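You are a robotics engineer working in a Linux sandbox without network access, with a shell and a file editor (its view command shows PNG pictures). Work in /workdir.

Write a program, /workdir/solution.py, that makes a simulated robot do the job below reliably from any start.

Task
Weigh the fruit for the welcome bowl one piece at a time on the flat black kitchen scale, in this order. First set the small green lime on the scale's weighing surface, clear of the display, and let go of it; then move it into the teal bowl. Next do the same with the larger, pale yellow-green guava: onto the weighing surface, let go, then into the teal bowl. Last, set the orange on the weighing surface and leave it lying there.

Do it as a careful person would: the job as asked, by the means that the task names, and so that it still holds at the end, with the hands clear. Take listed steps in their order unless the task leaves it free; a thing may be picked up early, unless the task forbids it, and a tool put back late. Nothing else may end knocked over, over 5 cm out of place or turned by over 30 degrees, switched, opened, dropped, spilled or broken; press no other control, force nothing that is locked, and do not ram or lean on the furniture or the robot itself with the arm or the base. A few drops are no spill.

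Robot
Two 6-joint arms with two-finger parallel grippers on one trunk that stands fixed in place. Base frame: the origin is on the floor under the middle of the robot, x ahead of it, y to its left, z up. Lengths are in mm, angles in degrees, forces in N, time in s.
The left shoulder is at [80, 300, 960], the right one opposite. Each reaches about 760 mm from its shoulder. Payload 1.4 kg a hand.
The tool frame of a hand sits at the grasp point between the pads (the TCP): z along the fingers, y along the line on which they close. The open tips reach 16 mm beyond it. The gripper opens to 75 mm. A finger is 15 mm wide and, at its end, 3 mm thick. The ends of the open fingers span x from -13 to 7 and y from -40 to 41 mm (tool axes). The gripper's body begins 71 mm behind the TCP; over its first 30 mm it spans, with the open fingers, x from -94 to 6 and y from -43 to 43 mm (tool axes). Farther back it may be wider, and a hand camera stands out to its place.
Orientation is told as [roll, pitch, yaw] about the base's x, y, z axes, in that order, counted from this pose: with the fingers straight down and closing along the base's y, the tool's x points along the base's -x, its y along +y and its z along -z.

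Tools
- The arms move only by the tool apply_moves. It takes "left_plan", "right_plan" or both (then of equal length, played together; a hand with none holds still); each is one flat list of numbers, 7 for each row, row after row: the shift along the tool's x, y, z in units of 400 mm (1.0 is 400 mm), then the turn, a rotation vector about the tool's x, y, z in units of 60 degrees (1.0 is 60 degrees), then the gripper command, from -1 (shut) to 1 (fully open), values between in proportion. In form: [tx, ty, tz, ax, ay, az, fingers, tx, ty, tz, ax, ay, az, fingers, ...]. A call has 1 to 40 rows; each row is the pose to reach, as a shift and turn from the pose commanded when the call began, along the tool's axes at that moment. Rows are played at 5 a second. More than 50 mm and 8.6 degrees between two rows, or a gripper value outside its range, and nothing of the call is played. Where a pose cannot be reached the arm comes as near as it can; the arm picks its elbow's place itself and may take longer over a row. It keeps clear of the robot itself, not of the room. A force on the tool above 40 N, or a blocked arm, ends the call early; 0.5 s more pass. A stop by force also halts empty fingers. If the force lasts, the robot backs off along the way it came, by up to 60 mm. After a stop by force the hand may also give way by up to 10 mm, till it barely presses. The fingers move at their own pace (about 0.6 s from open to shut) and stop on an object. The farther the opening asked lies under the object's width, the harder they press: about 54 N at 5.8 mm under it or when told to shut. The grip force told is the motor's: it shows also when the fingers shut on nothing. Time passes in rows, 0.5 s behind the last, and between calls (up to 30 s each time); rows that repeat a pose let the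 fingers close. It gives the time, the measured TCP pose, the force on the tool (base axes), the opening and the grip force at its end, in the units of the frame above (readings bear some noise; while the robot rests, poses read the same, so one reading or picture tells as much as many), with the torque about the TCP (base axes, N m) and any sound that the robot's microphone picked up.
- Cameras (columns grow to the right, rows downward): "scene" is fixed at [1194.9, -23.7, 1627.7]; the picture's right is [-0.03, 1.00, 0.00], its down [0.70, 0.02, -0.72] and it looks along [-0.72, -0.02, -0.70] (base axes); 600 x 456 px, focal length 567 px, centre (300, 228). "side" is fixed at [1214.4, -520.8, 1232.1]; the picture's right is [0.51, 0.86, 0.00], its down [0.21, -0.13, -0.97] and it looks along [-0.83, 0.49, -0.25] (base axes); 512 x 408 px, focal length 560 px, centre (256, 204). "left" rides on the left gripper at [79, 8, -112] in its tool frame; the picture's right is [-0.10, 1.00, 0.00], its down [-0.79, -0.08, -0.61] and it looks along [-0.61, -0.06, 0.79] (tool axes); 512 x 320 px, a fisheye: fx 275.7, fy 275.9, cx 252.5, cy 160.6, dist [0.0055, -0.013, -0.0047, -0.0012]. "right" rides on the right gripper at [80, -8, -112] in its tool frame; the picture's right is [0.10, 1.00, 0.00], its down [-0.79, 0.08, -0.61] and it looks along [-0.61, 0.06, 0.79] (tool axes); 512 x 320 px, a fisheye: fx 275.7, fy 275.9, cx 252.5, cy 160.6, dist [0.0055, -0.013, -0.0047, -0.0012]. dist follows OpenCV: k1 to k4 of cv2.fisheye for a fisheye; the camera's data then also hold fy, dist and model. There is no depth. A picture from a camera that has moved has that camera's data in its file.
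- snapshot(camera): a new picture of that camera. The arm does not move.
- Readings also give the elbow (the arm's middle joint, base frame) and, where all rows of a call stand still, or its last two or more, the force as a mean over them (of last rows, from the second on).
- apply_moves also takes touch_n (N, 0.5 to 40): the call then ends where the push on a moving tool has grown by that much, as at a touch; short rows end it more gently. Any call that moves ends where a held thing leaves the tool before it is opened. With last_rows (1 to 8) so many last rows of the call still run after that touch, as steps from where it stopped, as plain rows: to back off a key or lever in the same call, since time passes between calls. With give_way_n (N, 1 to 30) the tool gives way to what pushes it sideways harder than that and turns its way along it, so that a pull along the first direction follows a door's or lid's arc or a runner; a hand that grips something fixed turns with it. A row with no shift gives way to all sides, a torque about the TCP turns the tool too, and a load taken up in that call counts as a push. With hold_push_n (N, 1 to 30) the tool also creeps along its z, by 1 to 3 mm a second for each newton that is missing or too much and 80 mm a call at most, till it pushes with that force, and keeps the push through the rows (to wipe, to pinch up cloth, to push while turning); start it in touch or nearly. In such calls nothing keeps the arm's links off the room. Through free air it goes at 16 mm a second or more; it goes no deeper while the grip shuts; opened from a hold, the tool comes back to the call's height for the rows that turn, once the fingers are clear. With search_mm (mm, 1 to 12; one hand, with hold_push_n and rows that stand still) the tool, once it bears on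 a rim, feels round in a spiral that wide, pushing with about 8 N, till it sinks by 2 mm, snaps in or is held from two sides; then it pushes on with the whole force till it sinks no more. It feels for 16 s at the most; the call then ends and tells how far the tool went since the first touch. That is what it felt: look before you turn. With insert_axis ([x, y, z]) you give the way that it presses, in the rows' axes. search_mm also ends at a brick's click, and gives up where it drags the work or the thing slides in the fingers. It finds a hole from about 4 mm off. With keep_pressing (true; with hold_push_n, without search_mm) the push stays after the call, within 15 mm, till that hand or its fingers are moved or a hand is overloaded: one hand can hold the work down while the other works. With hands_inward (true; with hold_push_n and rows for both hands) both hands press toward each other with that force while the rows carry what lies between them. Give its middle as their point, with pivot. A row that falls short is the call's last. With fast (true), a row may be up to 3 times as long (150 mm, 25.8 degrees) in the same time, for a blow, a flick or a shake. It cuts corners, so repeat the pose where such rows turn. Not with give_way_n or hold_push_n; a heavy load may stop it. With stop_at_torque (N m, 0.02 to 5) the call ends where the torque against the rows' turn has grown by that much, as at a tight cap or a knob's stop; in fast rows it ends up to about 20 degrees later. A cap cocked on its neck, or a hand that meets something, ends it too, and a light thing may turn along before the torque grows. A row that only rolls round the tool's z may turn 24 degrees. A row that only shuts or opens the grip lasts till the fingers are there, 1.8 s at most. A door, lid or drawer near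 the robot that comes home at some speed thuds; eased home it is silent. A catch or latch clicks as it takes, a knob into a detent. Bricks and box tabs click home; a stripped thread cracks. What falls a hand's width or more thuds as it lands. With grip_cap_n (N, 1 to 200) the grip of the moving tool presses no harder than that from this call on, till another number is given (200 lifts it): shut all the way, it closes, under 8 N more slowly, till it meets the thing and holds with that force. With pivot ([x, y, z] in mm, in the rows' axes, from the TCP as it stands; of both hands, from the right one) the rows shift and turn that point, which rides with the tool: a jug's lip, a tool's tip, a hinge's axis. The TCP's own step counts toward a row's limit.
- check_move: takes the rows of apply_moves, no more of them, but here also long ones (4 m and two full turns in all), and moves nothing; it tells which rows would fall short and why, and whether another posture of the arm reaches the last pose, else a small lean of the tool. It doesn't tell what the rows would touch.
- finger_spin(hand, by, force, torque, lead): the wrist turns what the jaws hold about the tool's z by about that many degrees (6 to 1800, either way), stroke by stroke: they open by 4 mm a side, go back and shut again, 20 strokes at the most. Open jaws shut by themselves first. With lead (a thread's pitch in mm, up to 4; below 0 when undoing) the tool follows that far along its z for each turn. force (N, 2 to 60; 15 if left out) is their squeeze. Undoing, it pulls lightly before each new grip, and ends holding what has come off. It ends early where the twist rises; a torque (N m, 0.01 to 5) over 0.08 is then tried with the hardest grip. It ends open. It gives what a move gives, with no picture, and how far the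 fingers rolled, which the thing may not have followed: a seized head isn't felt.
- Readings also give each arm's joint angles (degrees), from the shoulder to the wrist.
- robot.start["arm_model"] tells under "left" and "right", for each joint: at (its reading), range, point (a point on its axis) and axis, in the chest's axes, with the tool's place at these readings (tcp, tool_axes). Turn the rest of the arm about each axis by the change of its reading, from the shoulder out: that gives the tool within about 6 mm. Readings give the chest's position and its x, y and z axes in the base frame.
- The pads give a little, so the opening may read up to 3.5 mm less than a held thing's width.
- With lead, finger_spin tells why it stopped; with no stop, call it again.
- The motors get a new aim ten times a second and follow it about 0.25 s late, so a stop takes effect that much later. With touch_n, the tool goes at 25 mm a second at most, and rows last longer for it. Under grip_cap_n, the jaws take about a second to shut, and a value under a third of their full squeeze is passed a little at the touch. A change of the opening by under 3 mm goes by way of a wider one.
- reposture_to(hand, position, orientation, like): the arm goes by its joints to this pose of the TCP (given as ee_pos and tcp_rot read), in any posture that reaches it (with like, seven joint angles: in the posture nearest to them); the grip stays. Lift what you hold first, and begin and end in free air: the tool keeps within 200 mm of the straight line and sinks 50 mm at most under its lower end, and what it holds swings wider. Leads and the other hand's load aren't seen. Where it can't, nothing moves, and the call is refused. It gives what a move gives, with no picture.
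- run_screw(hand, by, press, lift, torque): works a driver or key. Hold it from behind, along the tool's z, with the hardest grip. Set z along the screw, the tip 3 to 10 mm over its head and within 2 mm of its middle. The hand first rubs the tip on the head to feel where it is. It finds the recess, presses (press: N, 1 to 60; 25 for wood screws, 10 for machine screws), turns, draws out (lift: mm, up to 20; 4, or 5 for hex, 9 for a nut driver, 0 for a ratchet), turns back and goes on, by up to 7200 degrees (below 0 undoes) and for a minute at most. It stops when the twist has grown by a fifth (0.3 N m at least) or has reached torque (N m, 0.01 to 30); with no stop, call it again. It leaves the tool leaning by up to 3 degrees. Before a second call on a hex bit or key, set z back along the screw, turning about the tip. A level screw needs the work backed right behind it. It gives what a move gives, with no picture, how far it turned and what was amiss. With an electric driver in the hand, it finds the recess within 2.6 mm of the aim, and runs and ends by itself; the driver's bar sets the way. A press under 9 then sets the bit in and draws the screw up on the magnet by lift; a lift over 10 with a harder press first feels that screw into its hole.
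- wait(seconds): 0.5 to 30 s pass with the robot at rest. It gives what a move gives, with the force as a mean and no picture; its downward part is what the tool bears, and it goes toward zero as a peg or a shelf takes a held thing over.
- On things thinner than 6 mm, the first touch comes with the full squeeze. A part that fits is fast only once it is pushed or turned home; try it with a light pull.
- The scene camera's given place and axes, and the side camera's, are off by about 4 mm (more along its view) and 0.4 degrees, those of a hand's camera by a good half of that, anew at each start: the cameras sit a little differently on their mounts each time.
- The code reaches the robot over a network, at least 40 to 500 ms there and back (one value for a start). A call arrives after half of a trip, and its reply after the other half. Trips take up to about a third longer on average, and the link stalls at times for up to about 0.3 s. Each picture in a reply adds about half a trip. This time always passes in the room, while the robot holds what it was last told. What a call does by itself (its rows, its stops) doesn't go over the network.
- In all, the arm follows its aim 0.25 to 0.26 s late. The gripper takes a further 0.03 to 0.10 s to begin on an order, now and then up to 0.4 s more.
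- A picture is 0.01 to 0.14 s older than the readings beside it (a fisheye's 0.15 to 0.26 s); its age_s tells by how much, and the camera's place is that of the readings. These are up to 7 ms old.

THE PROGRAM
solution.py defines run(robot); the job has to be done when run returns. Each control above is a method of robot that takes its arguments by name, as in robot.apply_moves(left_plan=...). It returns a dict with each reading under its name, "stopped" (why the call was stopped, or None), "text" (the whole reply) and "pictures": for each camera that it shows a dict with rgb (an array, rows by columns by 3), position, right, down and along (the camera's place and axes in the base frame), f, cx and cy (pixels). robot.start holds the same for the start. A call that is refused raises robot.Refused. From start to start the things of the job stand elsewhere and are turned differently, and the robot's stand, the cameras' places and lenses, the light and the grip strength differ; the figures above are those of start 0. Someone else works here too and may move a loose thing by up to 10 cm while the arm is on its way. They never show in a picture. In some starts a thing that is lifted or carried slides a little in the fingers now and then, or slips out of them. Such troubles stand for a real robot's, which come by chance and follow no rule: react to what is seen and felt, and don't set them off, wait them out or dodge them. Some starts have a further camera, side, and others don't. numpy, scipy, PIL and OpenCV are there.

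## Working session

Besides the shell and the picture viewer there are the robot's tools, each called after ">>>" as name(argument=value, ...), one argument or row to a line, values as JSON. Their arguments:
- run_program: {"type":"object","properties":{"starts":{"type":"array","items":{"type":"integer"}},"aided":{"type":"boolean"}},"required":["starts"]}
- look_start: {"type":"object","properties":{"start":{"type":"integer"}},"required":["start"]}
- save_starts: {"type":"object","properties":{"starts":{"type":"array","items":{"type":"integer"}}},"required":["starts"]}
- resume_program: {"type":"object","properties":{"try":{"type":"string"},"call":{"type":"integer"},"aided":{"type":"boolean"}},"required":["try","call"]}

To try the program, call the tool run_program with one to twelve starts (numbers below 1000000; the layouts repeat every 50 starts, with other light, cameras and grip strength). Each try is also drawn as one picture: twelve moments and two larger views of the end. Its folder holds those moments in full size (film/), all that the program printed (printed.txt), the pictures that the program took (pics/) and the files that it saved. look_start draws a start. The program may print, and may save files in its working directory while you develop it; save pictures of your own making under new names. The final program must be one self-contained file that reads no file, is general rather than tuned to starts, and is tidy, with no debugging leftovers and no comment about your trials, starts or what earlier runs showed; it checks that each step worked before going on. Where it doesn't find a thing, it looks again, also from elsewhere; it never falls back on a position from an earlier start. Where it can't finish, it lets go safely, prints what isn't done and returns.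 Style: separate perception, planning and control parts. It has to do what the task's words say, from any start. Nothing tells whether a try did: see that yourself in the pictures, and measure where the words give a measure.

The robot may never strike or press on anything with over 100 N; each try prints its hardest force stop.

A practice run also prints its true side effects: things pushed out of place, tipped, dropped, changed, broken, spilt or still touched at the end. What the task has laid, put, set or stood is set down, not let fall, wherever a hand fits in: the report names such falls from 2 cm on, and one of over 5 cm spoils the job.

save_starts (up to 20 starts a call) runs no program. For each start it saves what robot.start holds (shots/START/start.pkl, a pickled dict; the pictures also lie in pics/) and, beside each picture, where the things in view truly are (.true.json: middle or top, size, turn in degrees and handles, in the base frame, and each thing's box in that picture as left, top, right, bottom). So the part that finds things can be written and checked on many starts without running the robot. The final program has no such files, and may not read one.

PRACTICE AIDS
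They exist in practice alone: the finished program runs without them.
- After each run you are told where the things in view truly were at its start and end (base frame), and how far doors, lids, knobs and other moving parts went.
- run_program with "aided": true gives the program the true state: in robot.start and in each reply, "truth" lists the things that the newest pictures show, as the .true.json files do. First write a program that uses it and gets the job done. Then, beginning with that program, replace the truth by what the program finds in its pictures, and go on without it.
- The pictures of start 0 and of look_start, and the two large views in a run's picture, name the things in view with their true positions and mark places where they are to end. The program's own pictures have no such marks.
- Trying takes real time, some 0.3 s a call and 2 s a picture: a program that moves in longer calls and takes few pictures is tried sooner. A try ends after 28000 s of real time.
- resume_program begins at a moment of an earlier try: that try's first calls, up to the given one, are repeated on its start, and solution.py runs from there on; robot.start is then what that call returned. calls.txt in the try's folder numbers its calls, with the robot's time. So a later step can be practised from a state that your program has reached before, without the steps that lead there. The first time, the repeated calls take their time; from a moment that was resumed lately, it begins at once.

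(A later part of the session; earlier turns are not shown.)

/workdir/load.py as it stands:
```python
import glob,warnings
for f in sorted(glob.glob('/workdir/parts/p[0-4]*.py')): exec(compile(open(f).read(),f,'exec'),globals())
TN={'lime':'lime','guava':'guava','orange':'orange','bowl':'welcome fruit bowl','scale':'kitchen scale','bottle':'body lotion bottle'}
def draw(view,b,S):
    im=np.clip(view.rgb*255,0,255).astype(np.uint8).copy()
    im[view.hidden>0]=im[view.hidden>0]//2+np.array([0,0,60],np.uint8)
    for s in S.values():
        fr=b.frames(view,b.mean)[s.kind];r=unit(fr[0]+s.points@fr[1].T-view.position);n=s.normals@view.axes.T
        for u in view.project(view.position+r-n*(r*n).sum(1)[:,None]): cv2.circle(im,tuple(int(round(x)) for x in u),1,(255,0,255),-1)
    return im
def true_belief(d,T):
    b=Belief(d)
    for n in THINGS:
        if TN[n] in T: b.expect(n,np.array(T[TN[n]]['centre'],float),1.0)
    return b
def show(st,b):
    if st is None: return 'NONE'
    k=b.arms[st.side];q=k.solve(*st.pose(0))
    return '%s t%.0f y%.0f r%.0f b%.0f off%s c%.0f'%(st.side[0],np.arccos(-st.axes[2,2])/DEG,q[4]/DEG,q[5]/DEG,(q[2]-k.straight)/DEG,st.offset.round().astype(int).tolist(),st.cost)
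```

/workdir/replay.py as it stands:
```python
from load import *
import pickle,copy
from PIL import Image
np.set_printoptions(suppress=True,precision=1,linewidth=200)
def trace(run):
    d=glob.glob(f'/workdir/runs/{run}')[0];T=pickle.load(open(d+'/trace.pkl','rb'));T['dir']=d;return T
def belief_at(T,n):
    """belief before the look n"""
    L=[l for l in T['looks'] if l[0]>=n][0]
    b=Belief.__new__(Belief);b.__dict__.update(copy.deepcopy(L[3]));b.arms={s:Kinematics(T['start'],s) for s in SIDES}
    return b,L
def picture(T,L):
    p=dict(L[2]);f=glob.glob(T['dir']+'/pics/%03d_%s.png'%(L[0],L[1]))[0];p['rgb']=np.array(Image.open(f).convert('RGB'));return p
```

```bash
cd /workdir && cat parts/p3_belief.py; cat debug_tail.py; cat lg.sh t2.py
```

```text
# ======================================================================================
# Perception: what is known of the things, the cameras and the arms
# ======================================================================================

THINGS = ("scale", "bowl", "bottle", *FRUITS)


class Belief:
    """A Kalman filter over the places of the things and the errors of cameras and joints."""

    JOINT_ERROR = np.array([1.2, 3.0, 4.5, 4.0, 3.0, 3.0]) * DEG
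    JOINT_FLEX = np.array([0.7, 0.7, 0.7]) * DEG
    JOINT_PLAY = np.array([0.2, 0.3, 0.4, 0.4, 0.3, 0.3]) * DEG
    SIZE_DOUBT = 0.9         # of a fruit's radius as a picture shows it
    MOVED_AT_MOST = 170.0    # a known thing isn't sought farther than this from its place
    SURPRISE = 16.0          # chi squared from which a thing counts as moved
    SOLID_SUPPORT = 0.45     # the share of its outline that must show for that

    def __init__(self, start):
        self.arms = {side: Kinematics(start, side) for side in SIDES}
        spreads = {name: [4.0] * 3 + [0.4 * DEG] * 3 for name in ("scene", "side")}
        spreads.update({name: [300.0, 300.0, 0.3, 1.0] for name in THINGS})
        self.mounts, self.joints, self.openings = {}, {}, {}
        for side in SIDES:
            spreads[side] = np.r_[self.JOINT_ERROR, self.JOINT_FLEX, self.JOINT_PLAY]
            spreads[side + " mount"] = [2.5] * 3 + [0.25 * DEG] * 3
            tcp, axes = read_pose(start, side)
            view = View(side, start["pictures"][side])
            self.mounts[side] = (view.position - tcp) @ axes, axes.T @ view.axes
            self.joints[side] = self.arms[side].read(start)
            self.openings[side] = start[side + "_grip_width"]
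        ends = np.cumsum([len(s) for s in spreads.values()])
        self.slots = {name: np.arange(end - len(s), end) for (name, s), end in zip(spreads.items(), ends)}
        self.mean = np.zeros(ends[-1])
        self.cov = np.diag(np.concatenate(list(spreads.values())) ** 2)
        self.known = set()
        self.gains = {}
        self.finger_sightings = dict.fromkeys(SIDES, 0)
        for side in SIDES:
            self.expect_true_fingertips(side)

    # ---- the arms

    def expect_true_fingertips(self, side):
        """The joints' errors largely cancel at the fingertips in everyday postures."""
        slots = self.slots[side][:6]
        for posture in ([0, 10, 110, 60, 0, 0], [0, 30, 75, 50, 0, 0]):
            q = np.array(posture) * DEG
            slopes = np.zeros((3, len(self.mean)))
            slopes[:, slots] = self.arms[side].jacobian(q, self.arms[side].pose(q)[0])[:3] / 9.0
            self.mean, self.cov, _ = self.condition(self.mean, self.cov, slopes, np.zeros(3))

    def joint_error(self, side, q, mean=None):
        """What the true joint angles have beyond the motors' readings q."""
        values = (self.mean if mean is None else mean)[self.slots[side]]
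        slopes = np.sin(np.cumsum(q[..., 1:4], -1) - [0, self.arms[side].straight, 0])
        loads = slopes @ np.array([[0.55, 0, 0], [0.35, 0.75, 0], [0.1, 0.25, 1.0]])
        error = values[:6] + values[9:] + np.zeros_like(q)
        error[..., 1:4] += values[6:9] * (loads - 0.5)
        return error

    def true_joints(self, side, q=None):
        q = self.joints[side] if q is None else q
        return q + self.joint_error(side, q)

    def motor_joints(self, side, q):
        return q - self.joint_error(side, q - self.joint_error(side, q))

    def tool_pose(self, side):
        return self.arms[side].pose(self.true_joints(side))

    def note_reading(self, reply):
        for side in SIDES:
            q = self.arms[side].read(reply)
            kept = np.exp(-np.abs(q - self.joints[side]).max() / (10 * DEG))
            play = self.slots[side][9:]
            self.mean[play] *= kept
            self.cov[play, :] *= kept
            self.cov[:, play] *= kept
            self.cov[play, play] += (1 - kept ** 2) * self.JOINT_PLAY ** 2
            self.joints[side], self.openings[side] = q, reply[side + "_grip_width"]

    def seen_tool(self, view, mean):
        """The true pose of the hand that took a picture."""
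        side, arm = view.name, self.arms[view.name]
        axes = view.given[1] @ self.mounts[side][1].T
        tcp = view.given[0] - axes @ self.mounts[side][0]
        q = self.joints[side]
        (read, true), (read_axes, true_axes) = arm.pose(np.stack([q, q + self.joint_error(side, q, mean)]))
        correction = true_axes @ read_axes.T
        return true + correction @ (tcp - read), correction @ axes

    def frames(self, view, mean):
        """Origin and axes of the camera and of everything that it may show."""
        frames = {name: (mean[self.slots[name][:3]], turn(2, mean[self.slots[name][3]])) for name in THINGS}
        if view.name in SIDES:
            tcp, axes = frames["fingers"] = self.seen_tool(view, mean)
            error, (place, mount) = mean[self.slots[view.name + " mount"]], self.mounts[view.name]
            frames["camera"] = tcp + axes @ (place + error[:3]), axes @ spin(error[3:]) @ mount
        else:
            error = mean[self.slots[view.name]]
            frames["camera"] = view.given[0] + error[:3], spin(error[3:]) @ view.given[1]
        return frames

    # ---- the things

    def place(self, name):
        return self.mean[self.slots[name][:3]].copy()

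    def heading(self, name):
        return self.mean[self.slots[name][3]]

    def on_scale(self, point):
        """A point's x and y in the scale's frame."""
        return ((point - self.place("scale")) @ turn(2, self.heading("scale")))[..., :2]

    def carrier(self, point):
        """What a fruit at this point lies on."""
        if "bowl" in self.known and np.linalg.norm((point - self.place("bowl"))[:2]) < BOWL_INSIDE:
            return "bowl"
        if "scale" in self.known and (np.abs(self.on_scale(point)) < SCALE_HALF).all():
            return "scale"
        return "counter"

    def rest_height(self, name, point):
        """Height of a thing's origin when it rests at this point, and how well that is known."""
        if name not in FRUITS:
            return COUNTER_Z, 0.3
        fruit, carrier = FRUITS[name], self.carrier(point)
        if carrier == "bowl":
            return COUNTER_Z + height_in_bowl(name, np.linalg.norm((point - self.place("bowl"))[:2])), 4.0
        return COUNTER_Z + fruit.height + (SCALE_HEIGHT if carrier == "scale" else 0), fruit.roundness + 0.2

    def reset(self, mean, cov, name, origin, heading, spread):
        """Begin anew with a thing, at rest near this place."""
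        slots = self.slots[name]
        height, height_spread = self.rest_height(name, origin)
        mean[slots] = [origin[0], origin[1], height, heading]
        cov[slots, :] = cov[:, slots] = 0
        cov[slots, slots] = np.array([spread, spread, height_spread, 0.3]) ** 2

    def expect(self, name, origin, spread):
        self.reset(self.mean, self.cov, name, origin, self.heading(name), spread)
        self.known.add(name)

    def loosen(self, name, spread):
        slots = self.slots[name][:2]
        self.cov[slots, slots] += spread ** 2

    # ---- learning from a picture

    @staticmethod
    def condition(mean, cov, slopes, misses):
        """The Kalman update for misses of unit noise, and how surprising they were."""
        spread = slopes @ cov @ slopes.T + np.eye(len(misses))
        gain = np.linalg.solve(spread, slopes @ cov).T
        cov = cov - gain @ slopes @ cov
        return mean - gain @ misses, (cov + cov.T) / 2, misses @ np.linalg.solve(spread, misses)

    def misses(self, view, sightings, mean):
        frames = self.frames(view, mean)
        position, camera = frames["camera"]
        out = []
        for s in sightings:
            origin, axes = frames[s.kind]
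            rays = unit(origin + s.points @ axes.T - position) @ camera
            independent = min(1.0, (20 if s.kind == "scale" else 10) * np.sqrt(s.support) / len(rays))
            weights = np.sqrt(independent) / s.sigma
            miss = (rays * s.normals).sum(1) * weights
            if s.kind in FRUITS:
                by_size = weights * self.SIZE_DOUBT / np.linalg.norm(s.origin - view.position)
                miss -= unit(by_size) * (unit(by_size) @ miss) * (1 - 1 / np.sqrt(1 + by_size @ by_size))
            out.append(miss)
        return np.concatenate(out)

    def trial(self, view, sightings, shifted):
        """The filter after these sightings if the shifted things have moved, and its surprise."""
        prior, cov = self.mean.copy(), self.cov.copy()
        for s in sightings:
            if s.kind in shifted:
                self.reset(prior, cov, s.kind, s.origin, np.arctan2(s.axes[1, 0], s.axes[0, 0]), 150.0)
        blocks = [view.name, view.name + " mount"] + [s.kind for s in sightings]
        slots = np.concatenate([self.slots[name] for name in blocks if name in self.slots])
        mean = prior
        for _ in range(2):
            misses = self.misses(view, sightings, mean)
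            slopes = np.zeros((len(misses), len(mean)))
            for k in slots:
                nudged = mean.copy()
                nudged[k] += 1e-5
                slopes[:, k] = (self.misses(view, sightings, nudged) - misses) / 1e-5
            mean, new_cov, surprise = self.condition(prior, cov, slopes, misses + slopes @ (prior - mean))
        return mean, new_cov, surprise

    def open_view(self, name, picture):
        view = View(name, picture)
        view.position, view.axes = self.frames(view, self.mean)["camera"]
        if name in SIDES:
            tcp, axes = self.seen_tool(view, self.mean)
            for shape in hand_silhouettes(self.openings[name]):
                pixels = view.project(tcp + along_polygon(shape, 200) @ axes.T)
                cv2.fillPoly(view.hidden, [pixels.round().astype(np.int32)], 1)
            view.hidden = cv2.dilate(view.hidden, np.ones((7, 7), np.uint8))
        for side in SIDES:
            if side != name:
                view.hide(*self.arms[side].balls(self.true_joints(side), self.openings[side])[:2], slack=8)
        self.gains[name] = view.balance(self.gains.get(name, np.ones(3)))
        return view

    def guesses(self, view, name):
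        """Rough poses at which a picture may show a thing, with how far to search in pixels."""
        if name in ("scale", "bowl"):
            return [(place, turn(2, heading), 10) for place, heading in search_flat(view, name)]
        radius, lift = (FRUITS[name].radius, 0) if name in FRUITS else (CAP_RADIUS, CAP_HEIGHT)
        guesses = []
        for ray, size in colour_blobs(view, name):
            by_size = radius / np.sin(size)
            height = COUNTER_Z + (radius + 8 if name in FRUITS else lift)
            by_height = (height - view.position[2]) / ray[2] if ray[2] < -0.2 else np.inf
            distances = [by_height] if 0.8 < by_size / by_height < 2.0 else []
            if abs(view.position[2] + by_size * ray[2] - height) < 25 and view.name in SIDES:
                distances.append(by_size)
            for distance in distances:
                centre = view.position + distance * ray
                if WORK_X[0] < centre[0] < WORK_X[1] and WORK_Y[0] < centre[1] < WORK_Y[1]:
                    reach = int(np.clip(0.5 * radius / distance * view.f, 4, 16))
                    guesses.append((centre - lift * UP, np.eye(3), reach))
        return guesses[:8]

    @staticmethod
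    def convincing(view, s):
        """How sure a sighting is, from its outline and from the colour inside it."""
        if s.kind == "bottle":
            shoulder = view.project(ball_outline(s.origin + UP * 68, view.position, 9.0, 16))
            white = (view.sample(view.sat, shoulder) < 0.36) & (view.sample(view.val, shoulder) > 0.5)
            return s.support * s.agreement * (white.mean() > 0.4)
        if s.kind not in FRUITS:
            return s.support * s.agreement
        fruit = FRUITS[s.kind]
        middle = s.origin + UP * fruit.radius * 0.2
        points = np.vstack([ball_outline(middle, view.position, fruit.radius * k, 16) for k in (0.25, 0.5, 0.7)])
        pixels = view.project(points)
        pixels = pixels[view.shows(pixels) & ~view.screened(points, s.kind)]
        if len(pixels) < 10:
            return 0.0
        hue, sat = np.median(view.sample(view.hue, pixels)), np.percentile(view.sample(view.sat, pixels), 70)
        return s.support * s.agreement * (fruit.hues[0] < hue < fruit.hues[1] and sat > fruit.saturation)

    def sight(self, view, name, expected):
        """The best sighting of a thing in a picture, or None. It is sought first at the expected pose."""
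        slack = 8.0 if view.name in SIDES else 3.0
        found = []
        if expected is not None:
            s = fit_outline(view, name, *expected, 8, slack)
            if s is not None and self.convincing(view, s) > 0.16:
                found.append((self.convincing(view, s) + 0.25, s))
        lookalikes = name == "bottle" and name in self.known and view.name in SIDES
        if not lookalikes and (not found or found[0][1].agreement < 0.75):
            needed = 0.3 if name in FRUITS or name not in self.known else 0.45
            for origin, axes, reach in self.guesses(view, name):
                s = fit_outline(view, name, origin, axes, reach, slack)
                if s is not None and self.convincing(view, s) > needed:
                    if name not in self.known or np.linalg.norm(s.origin - self.place(name)) < self.MOVED_AT_MOST:
                        found.append((self.convincing(view, s), s))
        for _, s in sorted(found, key=lambda pair: -pair[0]):
            if self.trial(view, [s], {name})[2] < 30:
                return s
        return None

    def explain(self, view, sightings):
        """The filter after these sightings and those that it took in. As few things as will do are taken
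        to have moved, and only on good evidence."""
        seen = {s.kind for s in sightings} & set(THINGS)
        shifted = seen - self.known
        best = self.trial(view, sightings, shifted)
        floor = self.trial(view, sightings, seen)[2]
        while best[2] > floor + self.SURPRISE:
            options = {name: self.trial(view, sightings, shifted | {name}) for name in seen - shifted}
            name = min(options, key=lambda name: options[name][2])
            if options[name][2] > best[2] - self.SURPRISE:
                break
            if any(s.kind == name and s.support < self.SOLID_SUPPORT for s in sightings):
                rest = [s for s in sightings if s.kind != name]
                return self.explain(view, rest) if rest else (self.mean, self.cov, [])
            best = options[name]
            shifted.add(name)
        return best[0], best[1], sightings

    def learn(self, view, names):
        """Take in a picture. Gives the sightings by name."""
        fingers = []
        if view.name in SIDES and self.openings[view.name] > 74 and self.finger_sightings[view.name] < 3:
            s = fit_outline(view, "fingers", *self.seen_tool(view, self.mean), 10, 60.0)
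            if s is not None and s.support > 0.6:
                self.finger_sightings[view.name] += 1
                fingers.append(s)
        mean, cov, seen = self.mean, self.cov, {}
        for _ in range(2):
            frames, placed = self.frames(view, mean), (self.known | set(seen)) & set(names)
            view.screens = {name: frames[name][0] for name in placed - {"scale"}}
            sightings = [self.sight(view, name, frames[name] if name in placed else None) for name in names]
            sightings = [s for s in sightings if s is not None] + fingers
            if not sightings:
                return {}
            mean, cov, sightings = self.explain(view, sightings)
            seen = {s.kind: s for s in sightings if s.kind in THINGS}
            before = view.position, view.axes
            view.position, view.axes = self.frames(view, mean)["camera"]
            if np.linalg.norm(view.position - before[0]) < 4 and np.abs(view.axes - before[1]).max() < 0.7 * DEG:
                break
        riders = {name: self.carrier(self.place(name)) for name in self.known & set(FRUITS) & set(names) - set(seen)}
        before, self.mean, self.cov = self.mean, mean, cov
        for name, carrier in riders.items():
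            if carrier in seen:
                shift = self.place(carrier) - before[self.slots[carrier][:3]]
                if np.linalg.norm(shift) > 15:
                    self.expect(name, before[self.slots[name][:3]] + shift, 15.0)
        self.known |= set(seen)
        return seen


def hand_silhouettes(opening):
    """Polygons in the tool frame that cover the hand in its own camera's picture."""
    finger = np.array([[7, 0, 16], [7, 3, 16], [7, 6.5, -13], [10, 20, -53], [13, 21, -68], [-80, 21, -68],
                       [-80, 0, -68], [-44, 0, -31], [-29, 0, -9], [-7, 0, 17]], float) + [0, opening / 2, 0]
    body = np.array([[14, 62, -68], [14, -62, -68], [-10, -62, -125], [-10, 62, -125]], float)
    inner = finger[[0, 9, 8, 7, 6, 4]]
    face = np.vstack([finger[:5], [[14, opening / 2, -68]]])
    return [part * [1, sign, 1] for part in (inner, face) for sign in (1, -1)] + [body]




# ---------------------------------------------------------------- DEBUG (not in the final file)
import pickle as _pk, time as _tm, functools as _ft
np.set_printoptions(suppress=True, linewidth=200, precision=1)
_TN={'lime':'lime','guava':'guava','orange':'orange','bowl':'welcome fruit bowl','scale':'kitchen scale','bottle':'body lotion bottle'}
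_G={'t':0,'truth':{},'n':0,'log':[],'last':None}
_logf=open('log.txt','w')
def _p(*a): print('%6.1f'%_G['t'],*a,file=_logf,flush=True)
class _R:
    def __init__(s,r): s._r=r;s.start=r.start;s.Refused=r.Refused
    def __getattr__(s,k):
        f=getattr(s._r,k)
        def g(**kw):
            t0=_tm.time();r=f(**kw);_G['n']+=1;kk=k+kw.get('camera','');_G.setdefault('T',{}).setdefault(kk,[]).append(_tm.time()-t0)
            if 'time_s' in r: _G['t']=r['time_s']
            if r.get('truth'): _G['truth']={o['name']:o for o in r['truth']}
            if k!='snapshot':
                _G['last']=r
                for l in r['text'].split('\n'):
                    if not l.startswith(('left_','right_','time_s','chest','stops so far')) and 'joints allow' not in l: _p('   #%d text:'%_G['n'],l[:230])
            return r
        return g
def _wrap(cls,name,pre=None,post=None):
    f=getattr(cls,name)
    def g(*a,**k):
        if pre: pre(*a,**k)
        try: r=f(*a,**k)
        except Setback as e:
            if not getattr(e,'told',0): e.told=1;_p('SETBACK',e);print('setback at %.0f s: %s'%(_G['t'],str(e)[:90]))
            raise
        if post: post(r,*a,**k)
        return r
    setattr(cls,name,g)
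def _st(st,b):
    if st is None: return 'NONE'
    k=b.arms[st.side];q=k.solve(*st.pose(0))
    return '%s at %s tilt%.0f yaw%.0f roll%.0f bend%.0f off%s way%s c%.0f'%(st.side,st.centre,np.arccos(-st.axes[2,2])/DEG,q[4]/DEG,q[5]/DEG,(q[2]-k.straight)/DEG,st.offset,st.way,st.cost)
def _learned(S,b,view,names):
    im=np.clip(view.rgb*255,0,255).astype(np.uint8).copy()
    im[view.hidden>0]=im[view.hidden>0]//4*3+np.array([0,0,60],np.uint8)
    for s in S.values():
        fr=b.frames(view,b.mean)[s.kind];r=unit(fr[0]+s.points@fr[1].T-view.position);n=s.normals@view.axes.T
        for u in view.project(view.position+r-n*(r*n).sum(1)[:,None]): cv2.circle(im,tuple(int(round(x)) for x in u),1,(255,0,255),-1)
    cv2.putText(im,'#%d %s %.0fs'%(_G['n'],view.name,_G['t']),(4,18),0,.6,(255,255,0),2)
    cv2.imwrite('v%03d.jpg'%_G['n'],im[...,::-1])
    T=_G['truth']
    _p('  #%d look'%_G['n'],view.name,' '.join(n+('*' if n in S else '')+(str((b.place(n)-T[_TN[n]]['centre']).round().astype(int)[:3 if n in FRUITS else 2].tolist()).replace(' ','') if _TN[n] in T else str(b.place(n).round().astype(int)[:2].tolist()).replace(' ','')) for n in names if n in b.known))
_wrap(Belief,'learn',post=_learned)
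_wrap(Job,'transfer',pre=lambda j,*a:(_p('==== TRANSFER',*a),a[1]=='counter' and print('aside at %.0f s'%_G['t'])))
_wrap(Job,'pick',pre=lambda j,*a:_p('== pick',*a))
_wrap(Job,'put',pre=lambda j,h,t:_p('== put',t,h.hold.offset))
_wrap(Job,'find',pre=lambda j,*a:_p(' find',*a))
_wrap(Job,'recover',pre=lambda j:_p('== recover'))
_wrap(Job,'roll_closer',pre=lambda j,n,st:(_p('== roll',n),print('roll at %.0f s'%_G['t'])))
_wrap(Job,'misplaced',post=lambda r,j:_p('== misplaced',r))
def _keep(j,cam,pic):
    import copy
    _G.setdefault('looks',[]).append((_G['n'],cam,{k:v for k,v in pic.items() if k!='rgb'},copy.deepcopy({k:v for k,v in j.belief.__dict__.items() if k!='arms'}),{s:h.hold and dict(h.hold.__dict__) for s,h in j.hands.items()},_G['truth']))
_wrap(Job,'take_in',pre=_keep)
_wrap(Hand,'play',post=lambda r,h,aims:_G.setdefault('moves',[]).append((_G['n'],h.side,aims.copy(),h.belief.joints[h.side].copy(),h.hold and h.hold.name,_G['last'][h.side+'_wrist_force'],h.width,_G['last'][h.side+'_gripper_force'])))
_wrap(Job,'resting_place',post=lambda r,j,h,n:_p(' rests on',r,j.belief.place(n)))
_wrap(Job,'approach',pre=lambda j,h,st,*a:_p(' stance',_st(st,j.belief)),post=lambda st,j,*a:_p(' STANCE',_st(st,j.belief)))
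_wrap(Job,'reach',post=lambda r,j,h,pose,*a,**k:_p('  #%d reached, miss'%_G['n'],j.miss(h,pose),'F',_G['last'][h.side+'_wrist_force'],'w',h.width))
_wrap(Hand,'follow',post=lambda r,h,path,*a,**k:_p('   #%d moved %.0f miss'%(_G['n'],np.linalg.norm(np.subtract(*h.arm.pose(path[[0,-1]])[0]))),h.arm.pose(path[-1])[0]-h.belief.tool_pose(h.side)[0],'lag',(h.belief.joints[h.side]-h.aim)/DEG,'w%.1f'%h.width,'PRESS' if k.get('pressing') else ''))
_wrap(Hand,'shut_on',post=lambda r,h,n:_p('  #%d shut'%_G['n'],h.width,_G['last'][h.side+'_gripper_force']))
_wrap(Hand,'open',post=lambda r,h,w:_p('  #%d open'%_G['n'],h.width))
_run=run
def run(robot):
    t=_tm.time();c=_tm.process_time()
    try: _run(_R(robot))
    finally: _pk.dump({k:_G.get(k) for k in ('looks','moves')}|{'start':{k:(v if k!='pictures' else {c:{a:b for a,b in p.items() if a!='rgb'} for c,p in v.items()}) for k,v in robot.start.items()}},open('trace.pkl','wb'));_p({k:(len(v),round(sum(v))) for k,v in _G['T'].items()});print('robot time %.0f s, real %.0f s, cpu %.0f s, calls %d'%(_G['t'],_tm.time()-t,_tm.process_time()-c,_G['n']))
#!/bin/bash
# lg.sh run t0 t1
awk -v a=$2 -v b=$3 '$1>=a && $1<=b' runs/$1*/log.txt | sed 's/  */ /g' | cut -c1-175
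from replay import *
import sys
rows=[]
for d in sorted(glob.glob('runs/01[123]*')):
    T=trace(d[5:]);prev=None
    for L in T['looks']:
        for s,h in L[4].items():
            if h and h['name']==sys.argv[1] and L[1]==s:
                key=tuple(h['offset'])
                if key==prev: continue
                prev=key
                b,_=belief_at(T,L[0]);tcp,axes=b.tool_pose(s)
                tr=L[5].get(sys.argv[1]);o=(np.array(tr['centre'])-tcp)@axes if tr else np.zeros(3)*np.nan
                m=[m for m in T['moves'] if m[0]<L[0] and m[1]==s]
                k=len(m)-1
                while m[k][4]: k-=1
                rows.append((m[k+1][6],'%-16s %s bel %s true %s up %s w %s F %s'%(d[5:],s[0],h['offset'],o,h['upright'],[x[6] for x in m[k:]],[x[7] for x in m[k:]])))
for r in sorted(rows): print(r[1])
```

```bash
cd /workdir && ls runs | tail -20; ls runs/018_start150 | head -30; cat runs/018_start150/printed.txt; cat > t3.py <<'E'
from replay import *
import sys
for d in sorted(glob.glob('runs/'+sys.argv[1]+'*')):
    T=trace(d[5:]);print(d)
    M=T['moves'];s=''
    for i,m in enumerate(M):
        if m[7]>0.8 or (i+1<len(M) and M[i+1][7]>0.8) or (i and M[i-1][7]>0.8): s+=' #%d:%.1f/%.1f'%(m[0],m[6],m[7])
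        elif s: print('  ',s);s=''
    if s: print('  ',s)
E
python3 t3.py 018
```

```text
013_start524
013_start71
013_start777783
013_start900034
014_start900034
015_start900034
016_start900034
017_start900034
018_start1007
018_start150
018_start2005
018_start301
018_start3013
018_start456
018_start500032
018_start5028
018_start60009
018_start7022
018_start8027
018_start900034
calls.txt
film
film.png
log.txt
pics
printed.txt
solution.py
trace.pkl
v000.jpg
v006.jpg
v008.jpg
v011.jpg
v013.jpg
v014.jpg
v016.jpg
v018.jpg
v024.jpg
v025.jpg
v031.jpg
v033.jpg
v034.jpg
v036.jpg
v038.jpg
v045.jpg
v046.jpg
v052.jpg
v053.jpg
v056.jpg
v059.jpg
v061.jpg
setback at 122 s: stopped in row 3 (right hand): the held thing left the tool; the commanded pose is now the
Done: the lime and the guava are weighed and in the bowl, and the orange lies on the scale.
robot time 261 s, real 828 s, cpu 66 s, calls 139
runs/018_start1007
    #20:65.6/0.1 #21:41.3/17.9 #22:42.3/8.0 #23:42.3/8.0 #24:42.3/8.1 #27:42.3/7.9 #28:42.3/7.8 #29:59.2/0.1
    #40:65.3/0.0 #41:43.7/1.9 #42:42.6/6.1 #43:42.6/6.9 #44:42.6/5.9 #47:42.6/5.9 #48:42.6/5.9 #49:51.5/0.1
    #124:20.3/0.0 #126:0.0/6.1 #128:0.0/6.2 #129:0.0/6.6 #130:0.0/6.5 #137:0.0/6.2 #139:74.9/0.1
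    #142:52.7/0.0 #143:50.3/4.0 #144:50.2/4.0 #145:51.0/4.0 #146:51.0/4.0 #149:51.0/3.5 #150:50.5/3.8 #151:50.5/3.5 #152:74.3/0.0
    #166:75.0/0.0 #167:57.7/3.9 #168:55.7/7.9 #169:55.7/8.7 #170:55.7/9.1 #173:55.7/8.5 #174:55.7/8.9 #175:66.7/0.0
    #187:74.3/0.1 #188:67.8/9.3 #189:67.7/9.8 #190:67.7/9.2 #191:67.7/9.7 #194:67.7/9.4 #195:67.7/9.0 #196:67.7/9.7 #197:74.9/0.0
runs/018_start150
    #19:66.1/0.0 #20:42.5/6.2 #21:42.5/5.9 #22:42.5/6.2 #23:42.5/6.7 #26:42.5/6.5 #27:42.5/5.7 #28:59.5/0.1
    #40:65.6/0.1 #41:42.4/6.5 #42:42.4/6.7 #43:42.4/6.7 #44:42.4/6.6 #47:42.4/6.2 #48:42.4/6.1 #49:51.4/0.1
    #73:54.2/0.1 #74:50.8/3.8 #75:50.1/5.8 #76:50.1/5.7 #77:50.1/5.0 #80:50.1/5.4 #81:50.1/5.4 #82:50.1/5.3 #83:73.9/0.0
    #97:74.9/0.0 #98:55.2/3.6 #99:52.8/10.4 #100:52.8/10.1 #101:52.5/9.5 #104:52.5/9.4 #105:52.5/8.9 #106:66.5/0.0
    #121:73.9/0.0 #122:70.2/1.8 #123:68.2/8.7 #124:68.2/9.4 #125:68.1/8.9 #128:68.1/8.8 #129:68.1/8.9 #130:74.9/0.1
runs/018_start2005
    #19:66.1/0.0 #20:41.8/3.1 #21:40.6/7.2 #22:40.6/7.2 #23:40.6/6.7 #26:40.6/6.8 #27:40.6/6.7 #28:40.6/7.1 #29:58.8/0.1
    #51:64.6/0.0 #52:41.0/6.8 #53:41.0/6.4 #54:41.0/5.8 #55:41.0/6.3 #58:41.0/6.0 #59:41.0/5.9 #60:51.0/0.0
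    #70:75.1/0.0 #71:56.4/1.6 #72:54.1/8.6 #73:54.1/7.9 #74:54.1/8.2 #77:54.1/8.2 #78:54.1/8.2 #79:74.0/0.1
    #90:74.0/0.0 #91:56.4/2.0 #92:55.0/3.9 #93:55.0/3.5 #94:55.0/3.0 #97:54.9/3.1 #98:54.9/3.2 #99:66.5/0.1
    #110:74.9/0.1 #111:69.8/2.8 #112:67.5/8.7 #113:67.5/8.5 #114:67.5/8.2 #117:67.5/8.6 #118:67.5/8.4 #119:75.1/0.0
runs/018_start301
    #20:65.7/0.0 #21:43.0/4.5 #22:41.9/7.0 #23:41.9/7.6 #24:41.9/7.3 #27:41.9/7.1 #28:41.8/7.0 #29:59.0/0.1
    #40:64.9/0.1 #41:40.8/6.1 #42:40.8/6.3 #43:40.8/6.4 #44:40.9/6.4 #47:40.9/6.7 #48:40.9/6.4 #49:50.9/0.1
    #59:75.1/0.1 #60:54.4/6.1 #61:54.4/6.1 #62:54.5/5.7 #63:54.5/6.1 #66:54.5/5.9 #67:54.5/5.6 #68:74.2/0.1
    #81:74.7/0.1 #82:54.3/6.3 #83:54.3/5.5 #84:54.3/6.4 #85:54.3/6.3 #88:54.3/6.3 #89:54.3/6.0 #90:66.5/0.0
    #102:74.2/0.1 #103:69.4/5.3 #104:68.0/9.9 #105:68.0/10.1 #106:68.0/10.2 #109:68.0/10.1 #110:68.0/10.1 #111:75.2/0.0
runs/018_start3013
    #21:64.8/0.1 #22:43.4/2.3 #23:42.4/7.0 #24:42.4/7.1 #25:42.4/7.1 #28:42.4/6.9 #29:42.4/7.0 #30:42.3/7.0 #31:42.3/7.2 #32:59.3/0.0
    #44:65.8/0.1 #45:44.7/3.7 #46:44.0/6.2 #47:44.0/6.5 #48:44.1/6.5 #51:44.0/6.6 #52:44.0/6.2 #53:51.4/0.0
    #63:75.0/0.1 #64:55.0/4.0 #65:55.1/4.6 #66:55.1/4.8 #67:55.1/4.5 #70:55.1/3.9 #71:54.8/3.7 #72:73.8/0.2
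    #85:73.8/0.1 #86:56.3/2.5 #87:53.4/9.2 #88:53.4/9.7 #89:53.4/9.4 #92:53.4/9.5 #93:53.4/9.2 #94:53.4/9.2 #95:66.7/0.1
    #107:74.7/0.1 #108:69.4/3.8 #109:68.4/8.8 #110:68.4/8.0 #111:68.4/8.2 #114:68.4/8.2 #115:68.4/8.7 #116:68.4/8.7 #117:75.2/0.0
runs/018_start456
    #19:66.0/0.1 #20:44.7/4.3 #21:44.3/7.4 #22:44.3/7.5 #23:44.3/6.9 #26:44.3/6.9 #27:44.3/6.8 #28:44.3/7.3 #29:44.3/7.1 #30:59.3/0.0
    #42:64.8/0.0 #43:40.9/6.1 #44:40.9/6.5 #45:40.9/5.9 #46:40.1/6.6 #49:40.1/6.8 #50:40.1/6.7 #51:40.1/6.9 #52:40.1/6.5 #53:51.3/0.1
    #64:75.2/0.0 #65:54.8/3.7 #66:52.8/10.8 #67:52.8/11.0 #68:52.8/10.6 #71:52.8/10.7 #72:53.3/8.6 #73:74.1/0.0
    #85:74.1/0.1 #86:54.6/7.0 #87:53.8/8.7 #88:53.8/8.5 #89:53.8/8.7 #92:53.8/8.7 #93:53.8/8.8 #94:65.9/0.1
    #105:75.0/0.1 #106:69.1/6.0 #107:68.6/8.4 #108:68.6/8.0 #109:68.6/8.0 #112:68.6/8.8 #113:68.6/8.3 #114:68.6/7.8 #115:74.8/0.0
runs/018_start500032
    #20:65.8/0.1 #21:45.5/2.5 #22:43.4/9.2 #23:43.4/9.8 #24:43.4/10.1 #27:43.4/9.8 #28:43.4/9.5 #29:59.4/0.2
    #40:65.5/0.0 #41:45.0/2.7 #42:44.2/5.8 #43:44.2/5.8 #44:44.2/5.5 #47:44.2/6.3 #48:44.2/5.7 #49:51.2/0.0
    #60:75.1/0.0 #61:54.8/3.8 #62:54.8/5.3 #63:54.8/5.1 #64:54.8/5.4 #67:54.8/5.1 #68:54.8/4.7 #69:54.8/5.0 #70:74.5/0.1
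    #82:75.0/0.0 #83:54.4/1.8 #84:53.6/4.2 #85:53.6/4.0 #86:53.6/4.0 #89:53.6/4.3 #90:53.6/3.7 #91:66.4/0.2
    #102:74.5/0.0 #103:70.9/1.8 #104:69.0/8.3 #105:69.0/8.6 #106:69.0/8.3 #109:69.0/7.9 #110:68.9/8.5 #111:68.9/8.2 #112:74.9/0.1
runs/018_start5028
    #19:66.0/0.0 #20:41.8/3.6 #21:40.6/8.0 #22:40.6/8.9 #23:40.6/8.4 #26:40.6/8.1 #27:40.6/7.5 #28:40.6/8.8 #29:58.7/0.1
    #41:65.0/0.2 #42:43.3/1.8 #43:42.2/4.5 #44:42.2/5.0 #45:42.2/4.9 #48:42.2/4.5 #49:42.2/4.1 #50:51.0/0.1
    #60:74.9/0.2 #61:55.0/4.0 #62:55.0/4.6 #63:55.0/4.7 #64:55.0/4.7 #67:55.0/4.2 #68:55.0/4.1 #69:55.0/4.6 #70:73.9/0.1
    #83:73.9/0.0 #84:55.6/4.3 #85:53.0/7.7 #86:53.2/7.3 #87:53.2/7.4 #90:53.2/7.5 #91:53.2/7.2 #92:66.0/0.0
    #104:75.1/0.1 #105:70.1/3.8 #106:68.9/6.9 #107:68.9/6.5 #108:68.9/6.6 #111:68.9/6.9 #112:68.9/6.6 #113:68.9/6.7 #114:75.1/0.1
runs/018_start60009
    #19:66.1/0.0 #20:42.2/6.0 #21:42.2/6.7 #22:42.2/6.6 #23:42.2/7.3 #26:42.2/6.8 #27:42.2/6.7 #28:42.2/6.6 #29:58.9/0.1
    #52:66.0/0.0 #53:41.3/2.0 #54:39.8/8.2 #55:39.8/8.3 #56:39.8/8.4 #59:39.8/8.6 #60:39.4/7.4 #61:39.3/6.1 #62:39.2/5.0 #63:51.3/0.0
    #75:74.9/0.1 #76:69.9/3.5 #77:67.5/11.5 #78:67.5/11.0 #79:67.5/11.2 #82:67.5/10.9 #83:67.5/11.4 #84:74.9/0.1
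    #116:74.4/0.0 #117:53.8/6.8 #118:53.5/6.9 #119:53.5/6.6 #120:53.5/6.8 #123:53.5/6.6 #124:53.5/7.0 #125:53.5/6.7 #126:53.5/7.0 #127:73.8/0.0
    #139:75.1/0.1 #140:57.4/3.0 #141:54.3/8.0 #142:54.3/8.1 #143:54.3/8.2 #146:54.3/7.9 #147:54.3/7.7 #148:66.8/0.0
    #160:73.8/0.1 #161:70.0/3.6 #162:68.1/9.7 #163:68.1/9.3 #164:68.2/9.1 #167:68.2/9.6 #168:68.2/9.2 #169:68.2/9.3 #170:75.2/0.0
runs/018_start7022
    #19:64.9/0.1 #20:42.0/5.4 #21:42.0/4.8 #22:42.0/4.7 #23:42.0/5.0 #26:42.0/5.3 #27:42.0/5.2 #28:42.0/5.4 #29:42.0/4.9 #30:59.0/0.2
    #42:66.0/0.1 #43:44.9/4.7 #44:43.8/8.0 #45:43.8/8.0 #46:43.8/8.1 #49:43.8/8.0 #50:43.8/7.7 #51:50.8/0.1
    #62:74.6/0.1 #63:67.9/17.5 #64:68.0/10.8 #65:67.9/11.0 #66:67.9/10.5 #69:67.9/10.9 #70:67.9/10.5 #71:75.1/0.0
    #137:74.8/0.1 #138:53.1/16.7 #139:54.5/6.4 #140:54.5/6.4 #141:54.5/7.0 #144:54.5/6.3 #145:54.5/6.9 #146:54.5/6.0 #147:74.7/0.1
    #158:74.7/0.2 #159:56.4/2.7 #160:53.4/8.6 #161:53.4/8.1 #162:53.4/8.2 #165:53.4/8.0 #166:53.4/8.4 #167:66.0/0.0
    #178:75.2/0.1 #179:69.6/2.8 #180:67.6/10.6 #181:67.6/10.4 #182:67.6/10.7 #185:67.6/11.3 #186:67.6/9.9 #187:67.6/10.5 #188:75.0/0.0
runs/018_start8027
    #19:66.0/0.0 #20:41.6/2.9 #21:41.0/5.4 #22:41.0/6.1 #23:41.0/4.8 #26:41.0/5.1 #27:41.0/4.9 #28:41.0/5.6 #29:58.7/0.0
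    #41:65.9/0.0 #42:42.2/5.9 #43:42.2/6.3 #44:42.2/5.7 #45:42.2/6.3 #48:42.2/6.4 #49:42.2/6.2 #50:51.1/0.1
    #60:75.1/0.0 #61:69.9/3.7 #62:68.5/7.8 #63:68.5/7.9 #64:68.5/8.2 #67:68.5/8.0 #68:68.5/7.5 #69:75.0/0.2
    #125:74.9/0.0 #126:56.6/1.8 #127:53.4/10.2 #128:53.4/10.6 #129:53.4/10.6 #132:53.4/10.4 #133:53.4/10.2 #134:74.1/0.0
    #155:75.2/0.1 #156:54.6/3.0 #157:53.9/4.7 #158:53.9/4.7 #159:53.9/5.6 #162:53.8/4.1 #163:53.8/4.2 #164:65.9/0.2
    #176:74.8/0.1 #177:69.5/2.8 #178:67.6/8.6 #179:68.1/7.8 #180:68.1/7.4 #183:68.1/8.6 #184:67.9/8.2 #185:74.9/0.1
runs/018_start900034
    #19:65.8/0.0 #20:41.5/2.8 #21:39.9/7.6 #22:39.9/7.8 #23:39.9/6.5 #26:39.9/6.1 #27:39.9/6.5 #28:58.4/0.1
    #52:64.9/0.1 #53:40.8/6.8 #54:40.8/6.3 #55:40.8/6.5 #56:40.8/6.7 #59:40.8/6.7 #60:40.8/6.9 #61:40.8/6.2 #62:40.8/5.9 #63:51.7/0.1
    #75:74.5/0.1 #76:54.7/3.6 #77:51.9/7.4 #78:51.9/8.0 #79:51.9/7.6 #82:51.9/7.6 #83:51.9/7.8 #84:73.9/0.1
    #99:74.5/0.0 #100:56.0/1.9 #101:53.2/7.7 #102:53.2/7.6 #103:53.2/7.6 #106:53.2/8.0 #107:53.2/6.9 #108:53.2/7.2 #109:66.1/0.0
    #121:73.9/0.0 #122:70.7/2.5 #123:68.4/7.5 #124:68.4/7.6 #125:68.4/8.0 #128:68.4/7.7 #129:68.4/6.7 #130:75.0/0.0
```

```bash
cd /workdir && ./lg.sh 018_start150 112 175; cat runs/018_start150/calls.txt | sed -n 60,80p | cut -c1-200
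```

```text
 112.6 #57 moved 57 miss [4.5 0.1 1.8] lag [ 0.2 -1. 0.4 0.2 -0. 0.3] w74.6 
 113.8 #58 moved 5 miss [-2.8 -0.5 1.4] lag [ 0.2 -0.2 -0.1 0.2 0.2 0.1] w74.6 
 113.8 #58 reached, miss [ 1.9 -0.2 -2.5] F [-2.6, -0.8, -0.9] w 74.6
 113.8 #59 look right scale*[-1,-2] bowl*[0,-3] bottle[-1,-1] lime[-1,-2,1] guava*[0,-3,0] orange[-1,-3,1]
 116.5 #60 moved 6 miss [ 0. -0.6 3.9] lag [ 0.3 0.9 -0.3 0.4 0.3 -0.1] w74.6 
 116.5 #60 reached, miss [-1.7 -0.4 -3.6] F [6.2, 1.8, 1.7] w 74.6
 116.5 #61 look right scale*[-1,-2] bowl*[0,-3] bottle[-1,-1] lime[-1,-2,1] guava*[-1,-3,0] orange[-1,-3,1]
 119.0 #62 moved 40 miss [-1. 2.4 -2.6] lag [ 0.1 -1.2 0.9 -0.2 0.2 0.2] w74.6 
 119.0 #62 reached, miss [1.9 2.4 2. ] F [-2.0, 0.1, 0.6] w 74.6
 122.2 #63 text: stopped in row 3 (right hand): the held thing left the tool; the commanded pose is now the measured one
 122.2 SETBACK stopped in row 3 (right hand): the held thing left the tool; the commanded pose is now the measured one
 122.2 == recover
 123.6 #64 open 68.9
 125.8 #65 moved 57 miss [3.1 1.1 5.6] lag [-0.1 1.3 -0.2 -0.2 -0. 0. ] w68.9 
 125.8 find guava scale bowl
 125.8 #66 look scene scale*[-1,-2] bowl*[0,-3] bottle*[-1,-1] lime*[-1,-2,1] guava*[-1,-2,0] orange[-1,-3,1]
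 125.8 == pick guava scale
 125.8 stance right at [ 595.4 -197.9 904.4] tilt27 yaw3 roll11 bend38 off[-3.2 0. 0.4] way[-0.4 -0. 0.9] c0
 130.9 #68 moved 46 miss [2.2 1.3 0.5] lag [-0.3 0.7 -0.1 -0.2 -0.5 -0.3] w68.9 
 130.9 #69 look right scale*[-1,-1] bowl*[0,-3] bottle[-1,-1] lime*[-1,-2,1] guava*[-1,-2,0] orange[-2,-3,1]
 130.9 STANCE right at [ 595.2 -197.9 904.3] tilt27 yaw3 roll9 bend39 off[-3.1 0. 0.4] way[-0.4 -0. 0.9] c0
 134.0 #70 moved 57 miss [-1.5 0.6 1. ] lag [ 0.1 -1. -0.1 0.2 -0.4 0.3] w75.2 
 134.0 #70 reached, miss [ 0.9 0.7 -1.5] F [5.3, 1.5, 1.9] w 75.2
 134.0 #71 look right scale*[-2,-1] bowl*[0,-3] bottle[-1,-1] lime[-1,-2,1] guava*[-1,-2,0] orange[-2,-3,1]
 137.0 #72 moved 46 miss [ 0.4 -0.4 1.6] lag [ 0.4 -0.9 0.9 0.2 0.3 0.4] w75.2 
 137.0 #72 reached, miss [-1. -0.3 -1.3] F [-7.8, -1.0, -0.9] w 75.2
 142.0 #75 shut 50.1 5.8
 143.8 #76 moved 33 miss [1.7 1.1 8.5] lag [ 0.2 2.2 -0.6 1. 0.2 0.4] w50.1 
 143.8 == put scale [-3.7 0. -1. ]
 143.8 stance right at [498.6 -9.9 921.7] tilt27 yaw-1 roll-2 bend47 off[-3.7 0. -1. ] way[-0.1 -0.1 1. ] c-2
 147.8 #77 moved 212 miss [ -4.3 -0.6 -13.4] lag [-0.2 -0. -0.3 1.3 0.2 0.3] w50.1 
 147.8 #78 look scene scale*[-1,-1] bowl*[-1,-3] bottle*[-1,-1] lime*[-1,-2,1] orange*[-2,-3,1]
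 147.8 #79 look right scale*[-3,-2] bowl[-2,-3] bottle[-2,-1] lime*[-2,-3,1] orange[-3,-3,1]
 147.8 STANCE right at [497.5 -10.4 921.7] tilt27 yaw-1 roll-1 bend47 off[-3.7 0. -1. ] way[-0.1 -0.1 1. ] c-2
 151.4 #80 moved 50 miss [3.4 0.8 8.5] lag [-0.2 0.8 0.3 0.6 -0.3 -0.4] w50.1 
 152.6 #81 moved 9 miss [1. 1.2 3.3] lag [-0.1 1. 0.8 0.2 -0.4 -0.4] w50.1 
 152.6 #81 reached, miss [-2.8 0.4 -2.2] F [4.0, 2.7, -1.1] w 50.1
 154.0 #82 moved 19 miss [-2.9 -2.6 -7.5] lag [-0.1 0.2 -1. 0.6 -0.3 -0.1] w50.1 PRESS
 155.4 #83 open 73.9
 157.8 #84 moved 68 miss [-2.1 -1.6 -7.4] lag [-0. -1.2 1.3 -1. -0.1 0.2] w73.9 
 159.3 #86 look right scale*[-3,-2] bowl*[-2,-3] bottle[-3,-1] lime[-2,-3,1] guava*[-3,-1,-1] orange[-3,-4,1]
 161.6 #88 look right scale*[-3,-2] bowl*[-2,-3] bottle[-3,-1] lime[-2,-3,1] guava*[-1,0,-1] orange[-3,-4,1]
 161.6 rests on scale [501.1 -12.2 921.3]
 161.6 ==== TRANSFER guava bowl
 161.6 find guava scale bowl
 161.6 #89 look scene scale*[-3,-2] bowl*[-2,-3] bottle*[-2,-1] lime*[-2,-3,1] guava*[-2,-1,0] orange*[-3,-3,1]
 161.6 == pick guava bowl
 161.6 stance left at [500.3 -13.4 921.9] tilt29 yaw-1 roll0 bend43 off[-1.5 0. 1.3] way[-0.4 0.3 0.9] c0
 171.4 #90 moved 344 miss [-1.7 -3. -3.2] lag [ 0.3 0.8 -0.5 -0.3 -0.2 -0. ] w73.9 
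60 116.5 s apply_moves
61 116.6 s snapshot
62 119.0 s apply_moves
63 122.2 s apply_moves
64 123.6 s apply_moves
65 125.8 s apply_moves
66 125.9 s snapshot
67 129.5 s reposture_to
68 130.9 s apply_moves
69 131.0 s snapshot
70 134.0 s apply_moves
71 134.1 s snapshot
72 137.0 s apply_moves
73 139.2 s apply_moves
74 140.3 s apply_moves
75 142.0 s apply_moves
76 143.8 s apply_moves
77 147.8 s apply_moves
78 147.9 s snapshot
79 148.3 s snapshot
80 151.4 s apply_moves
```

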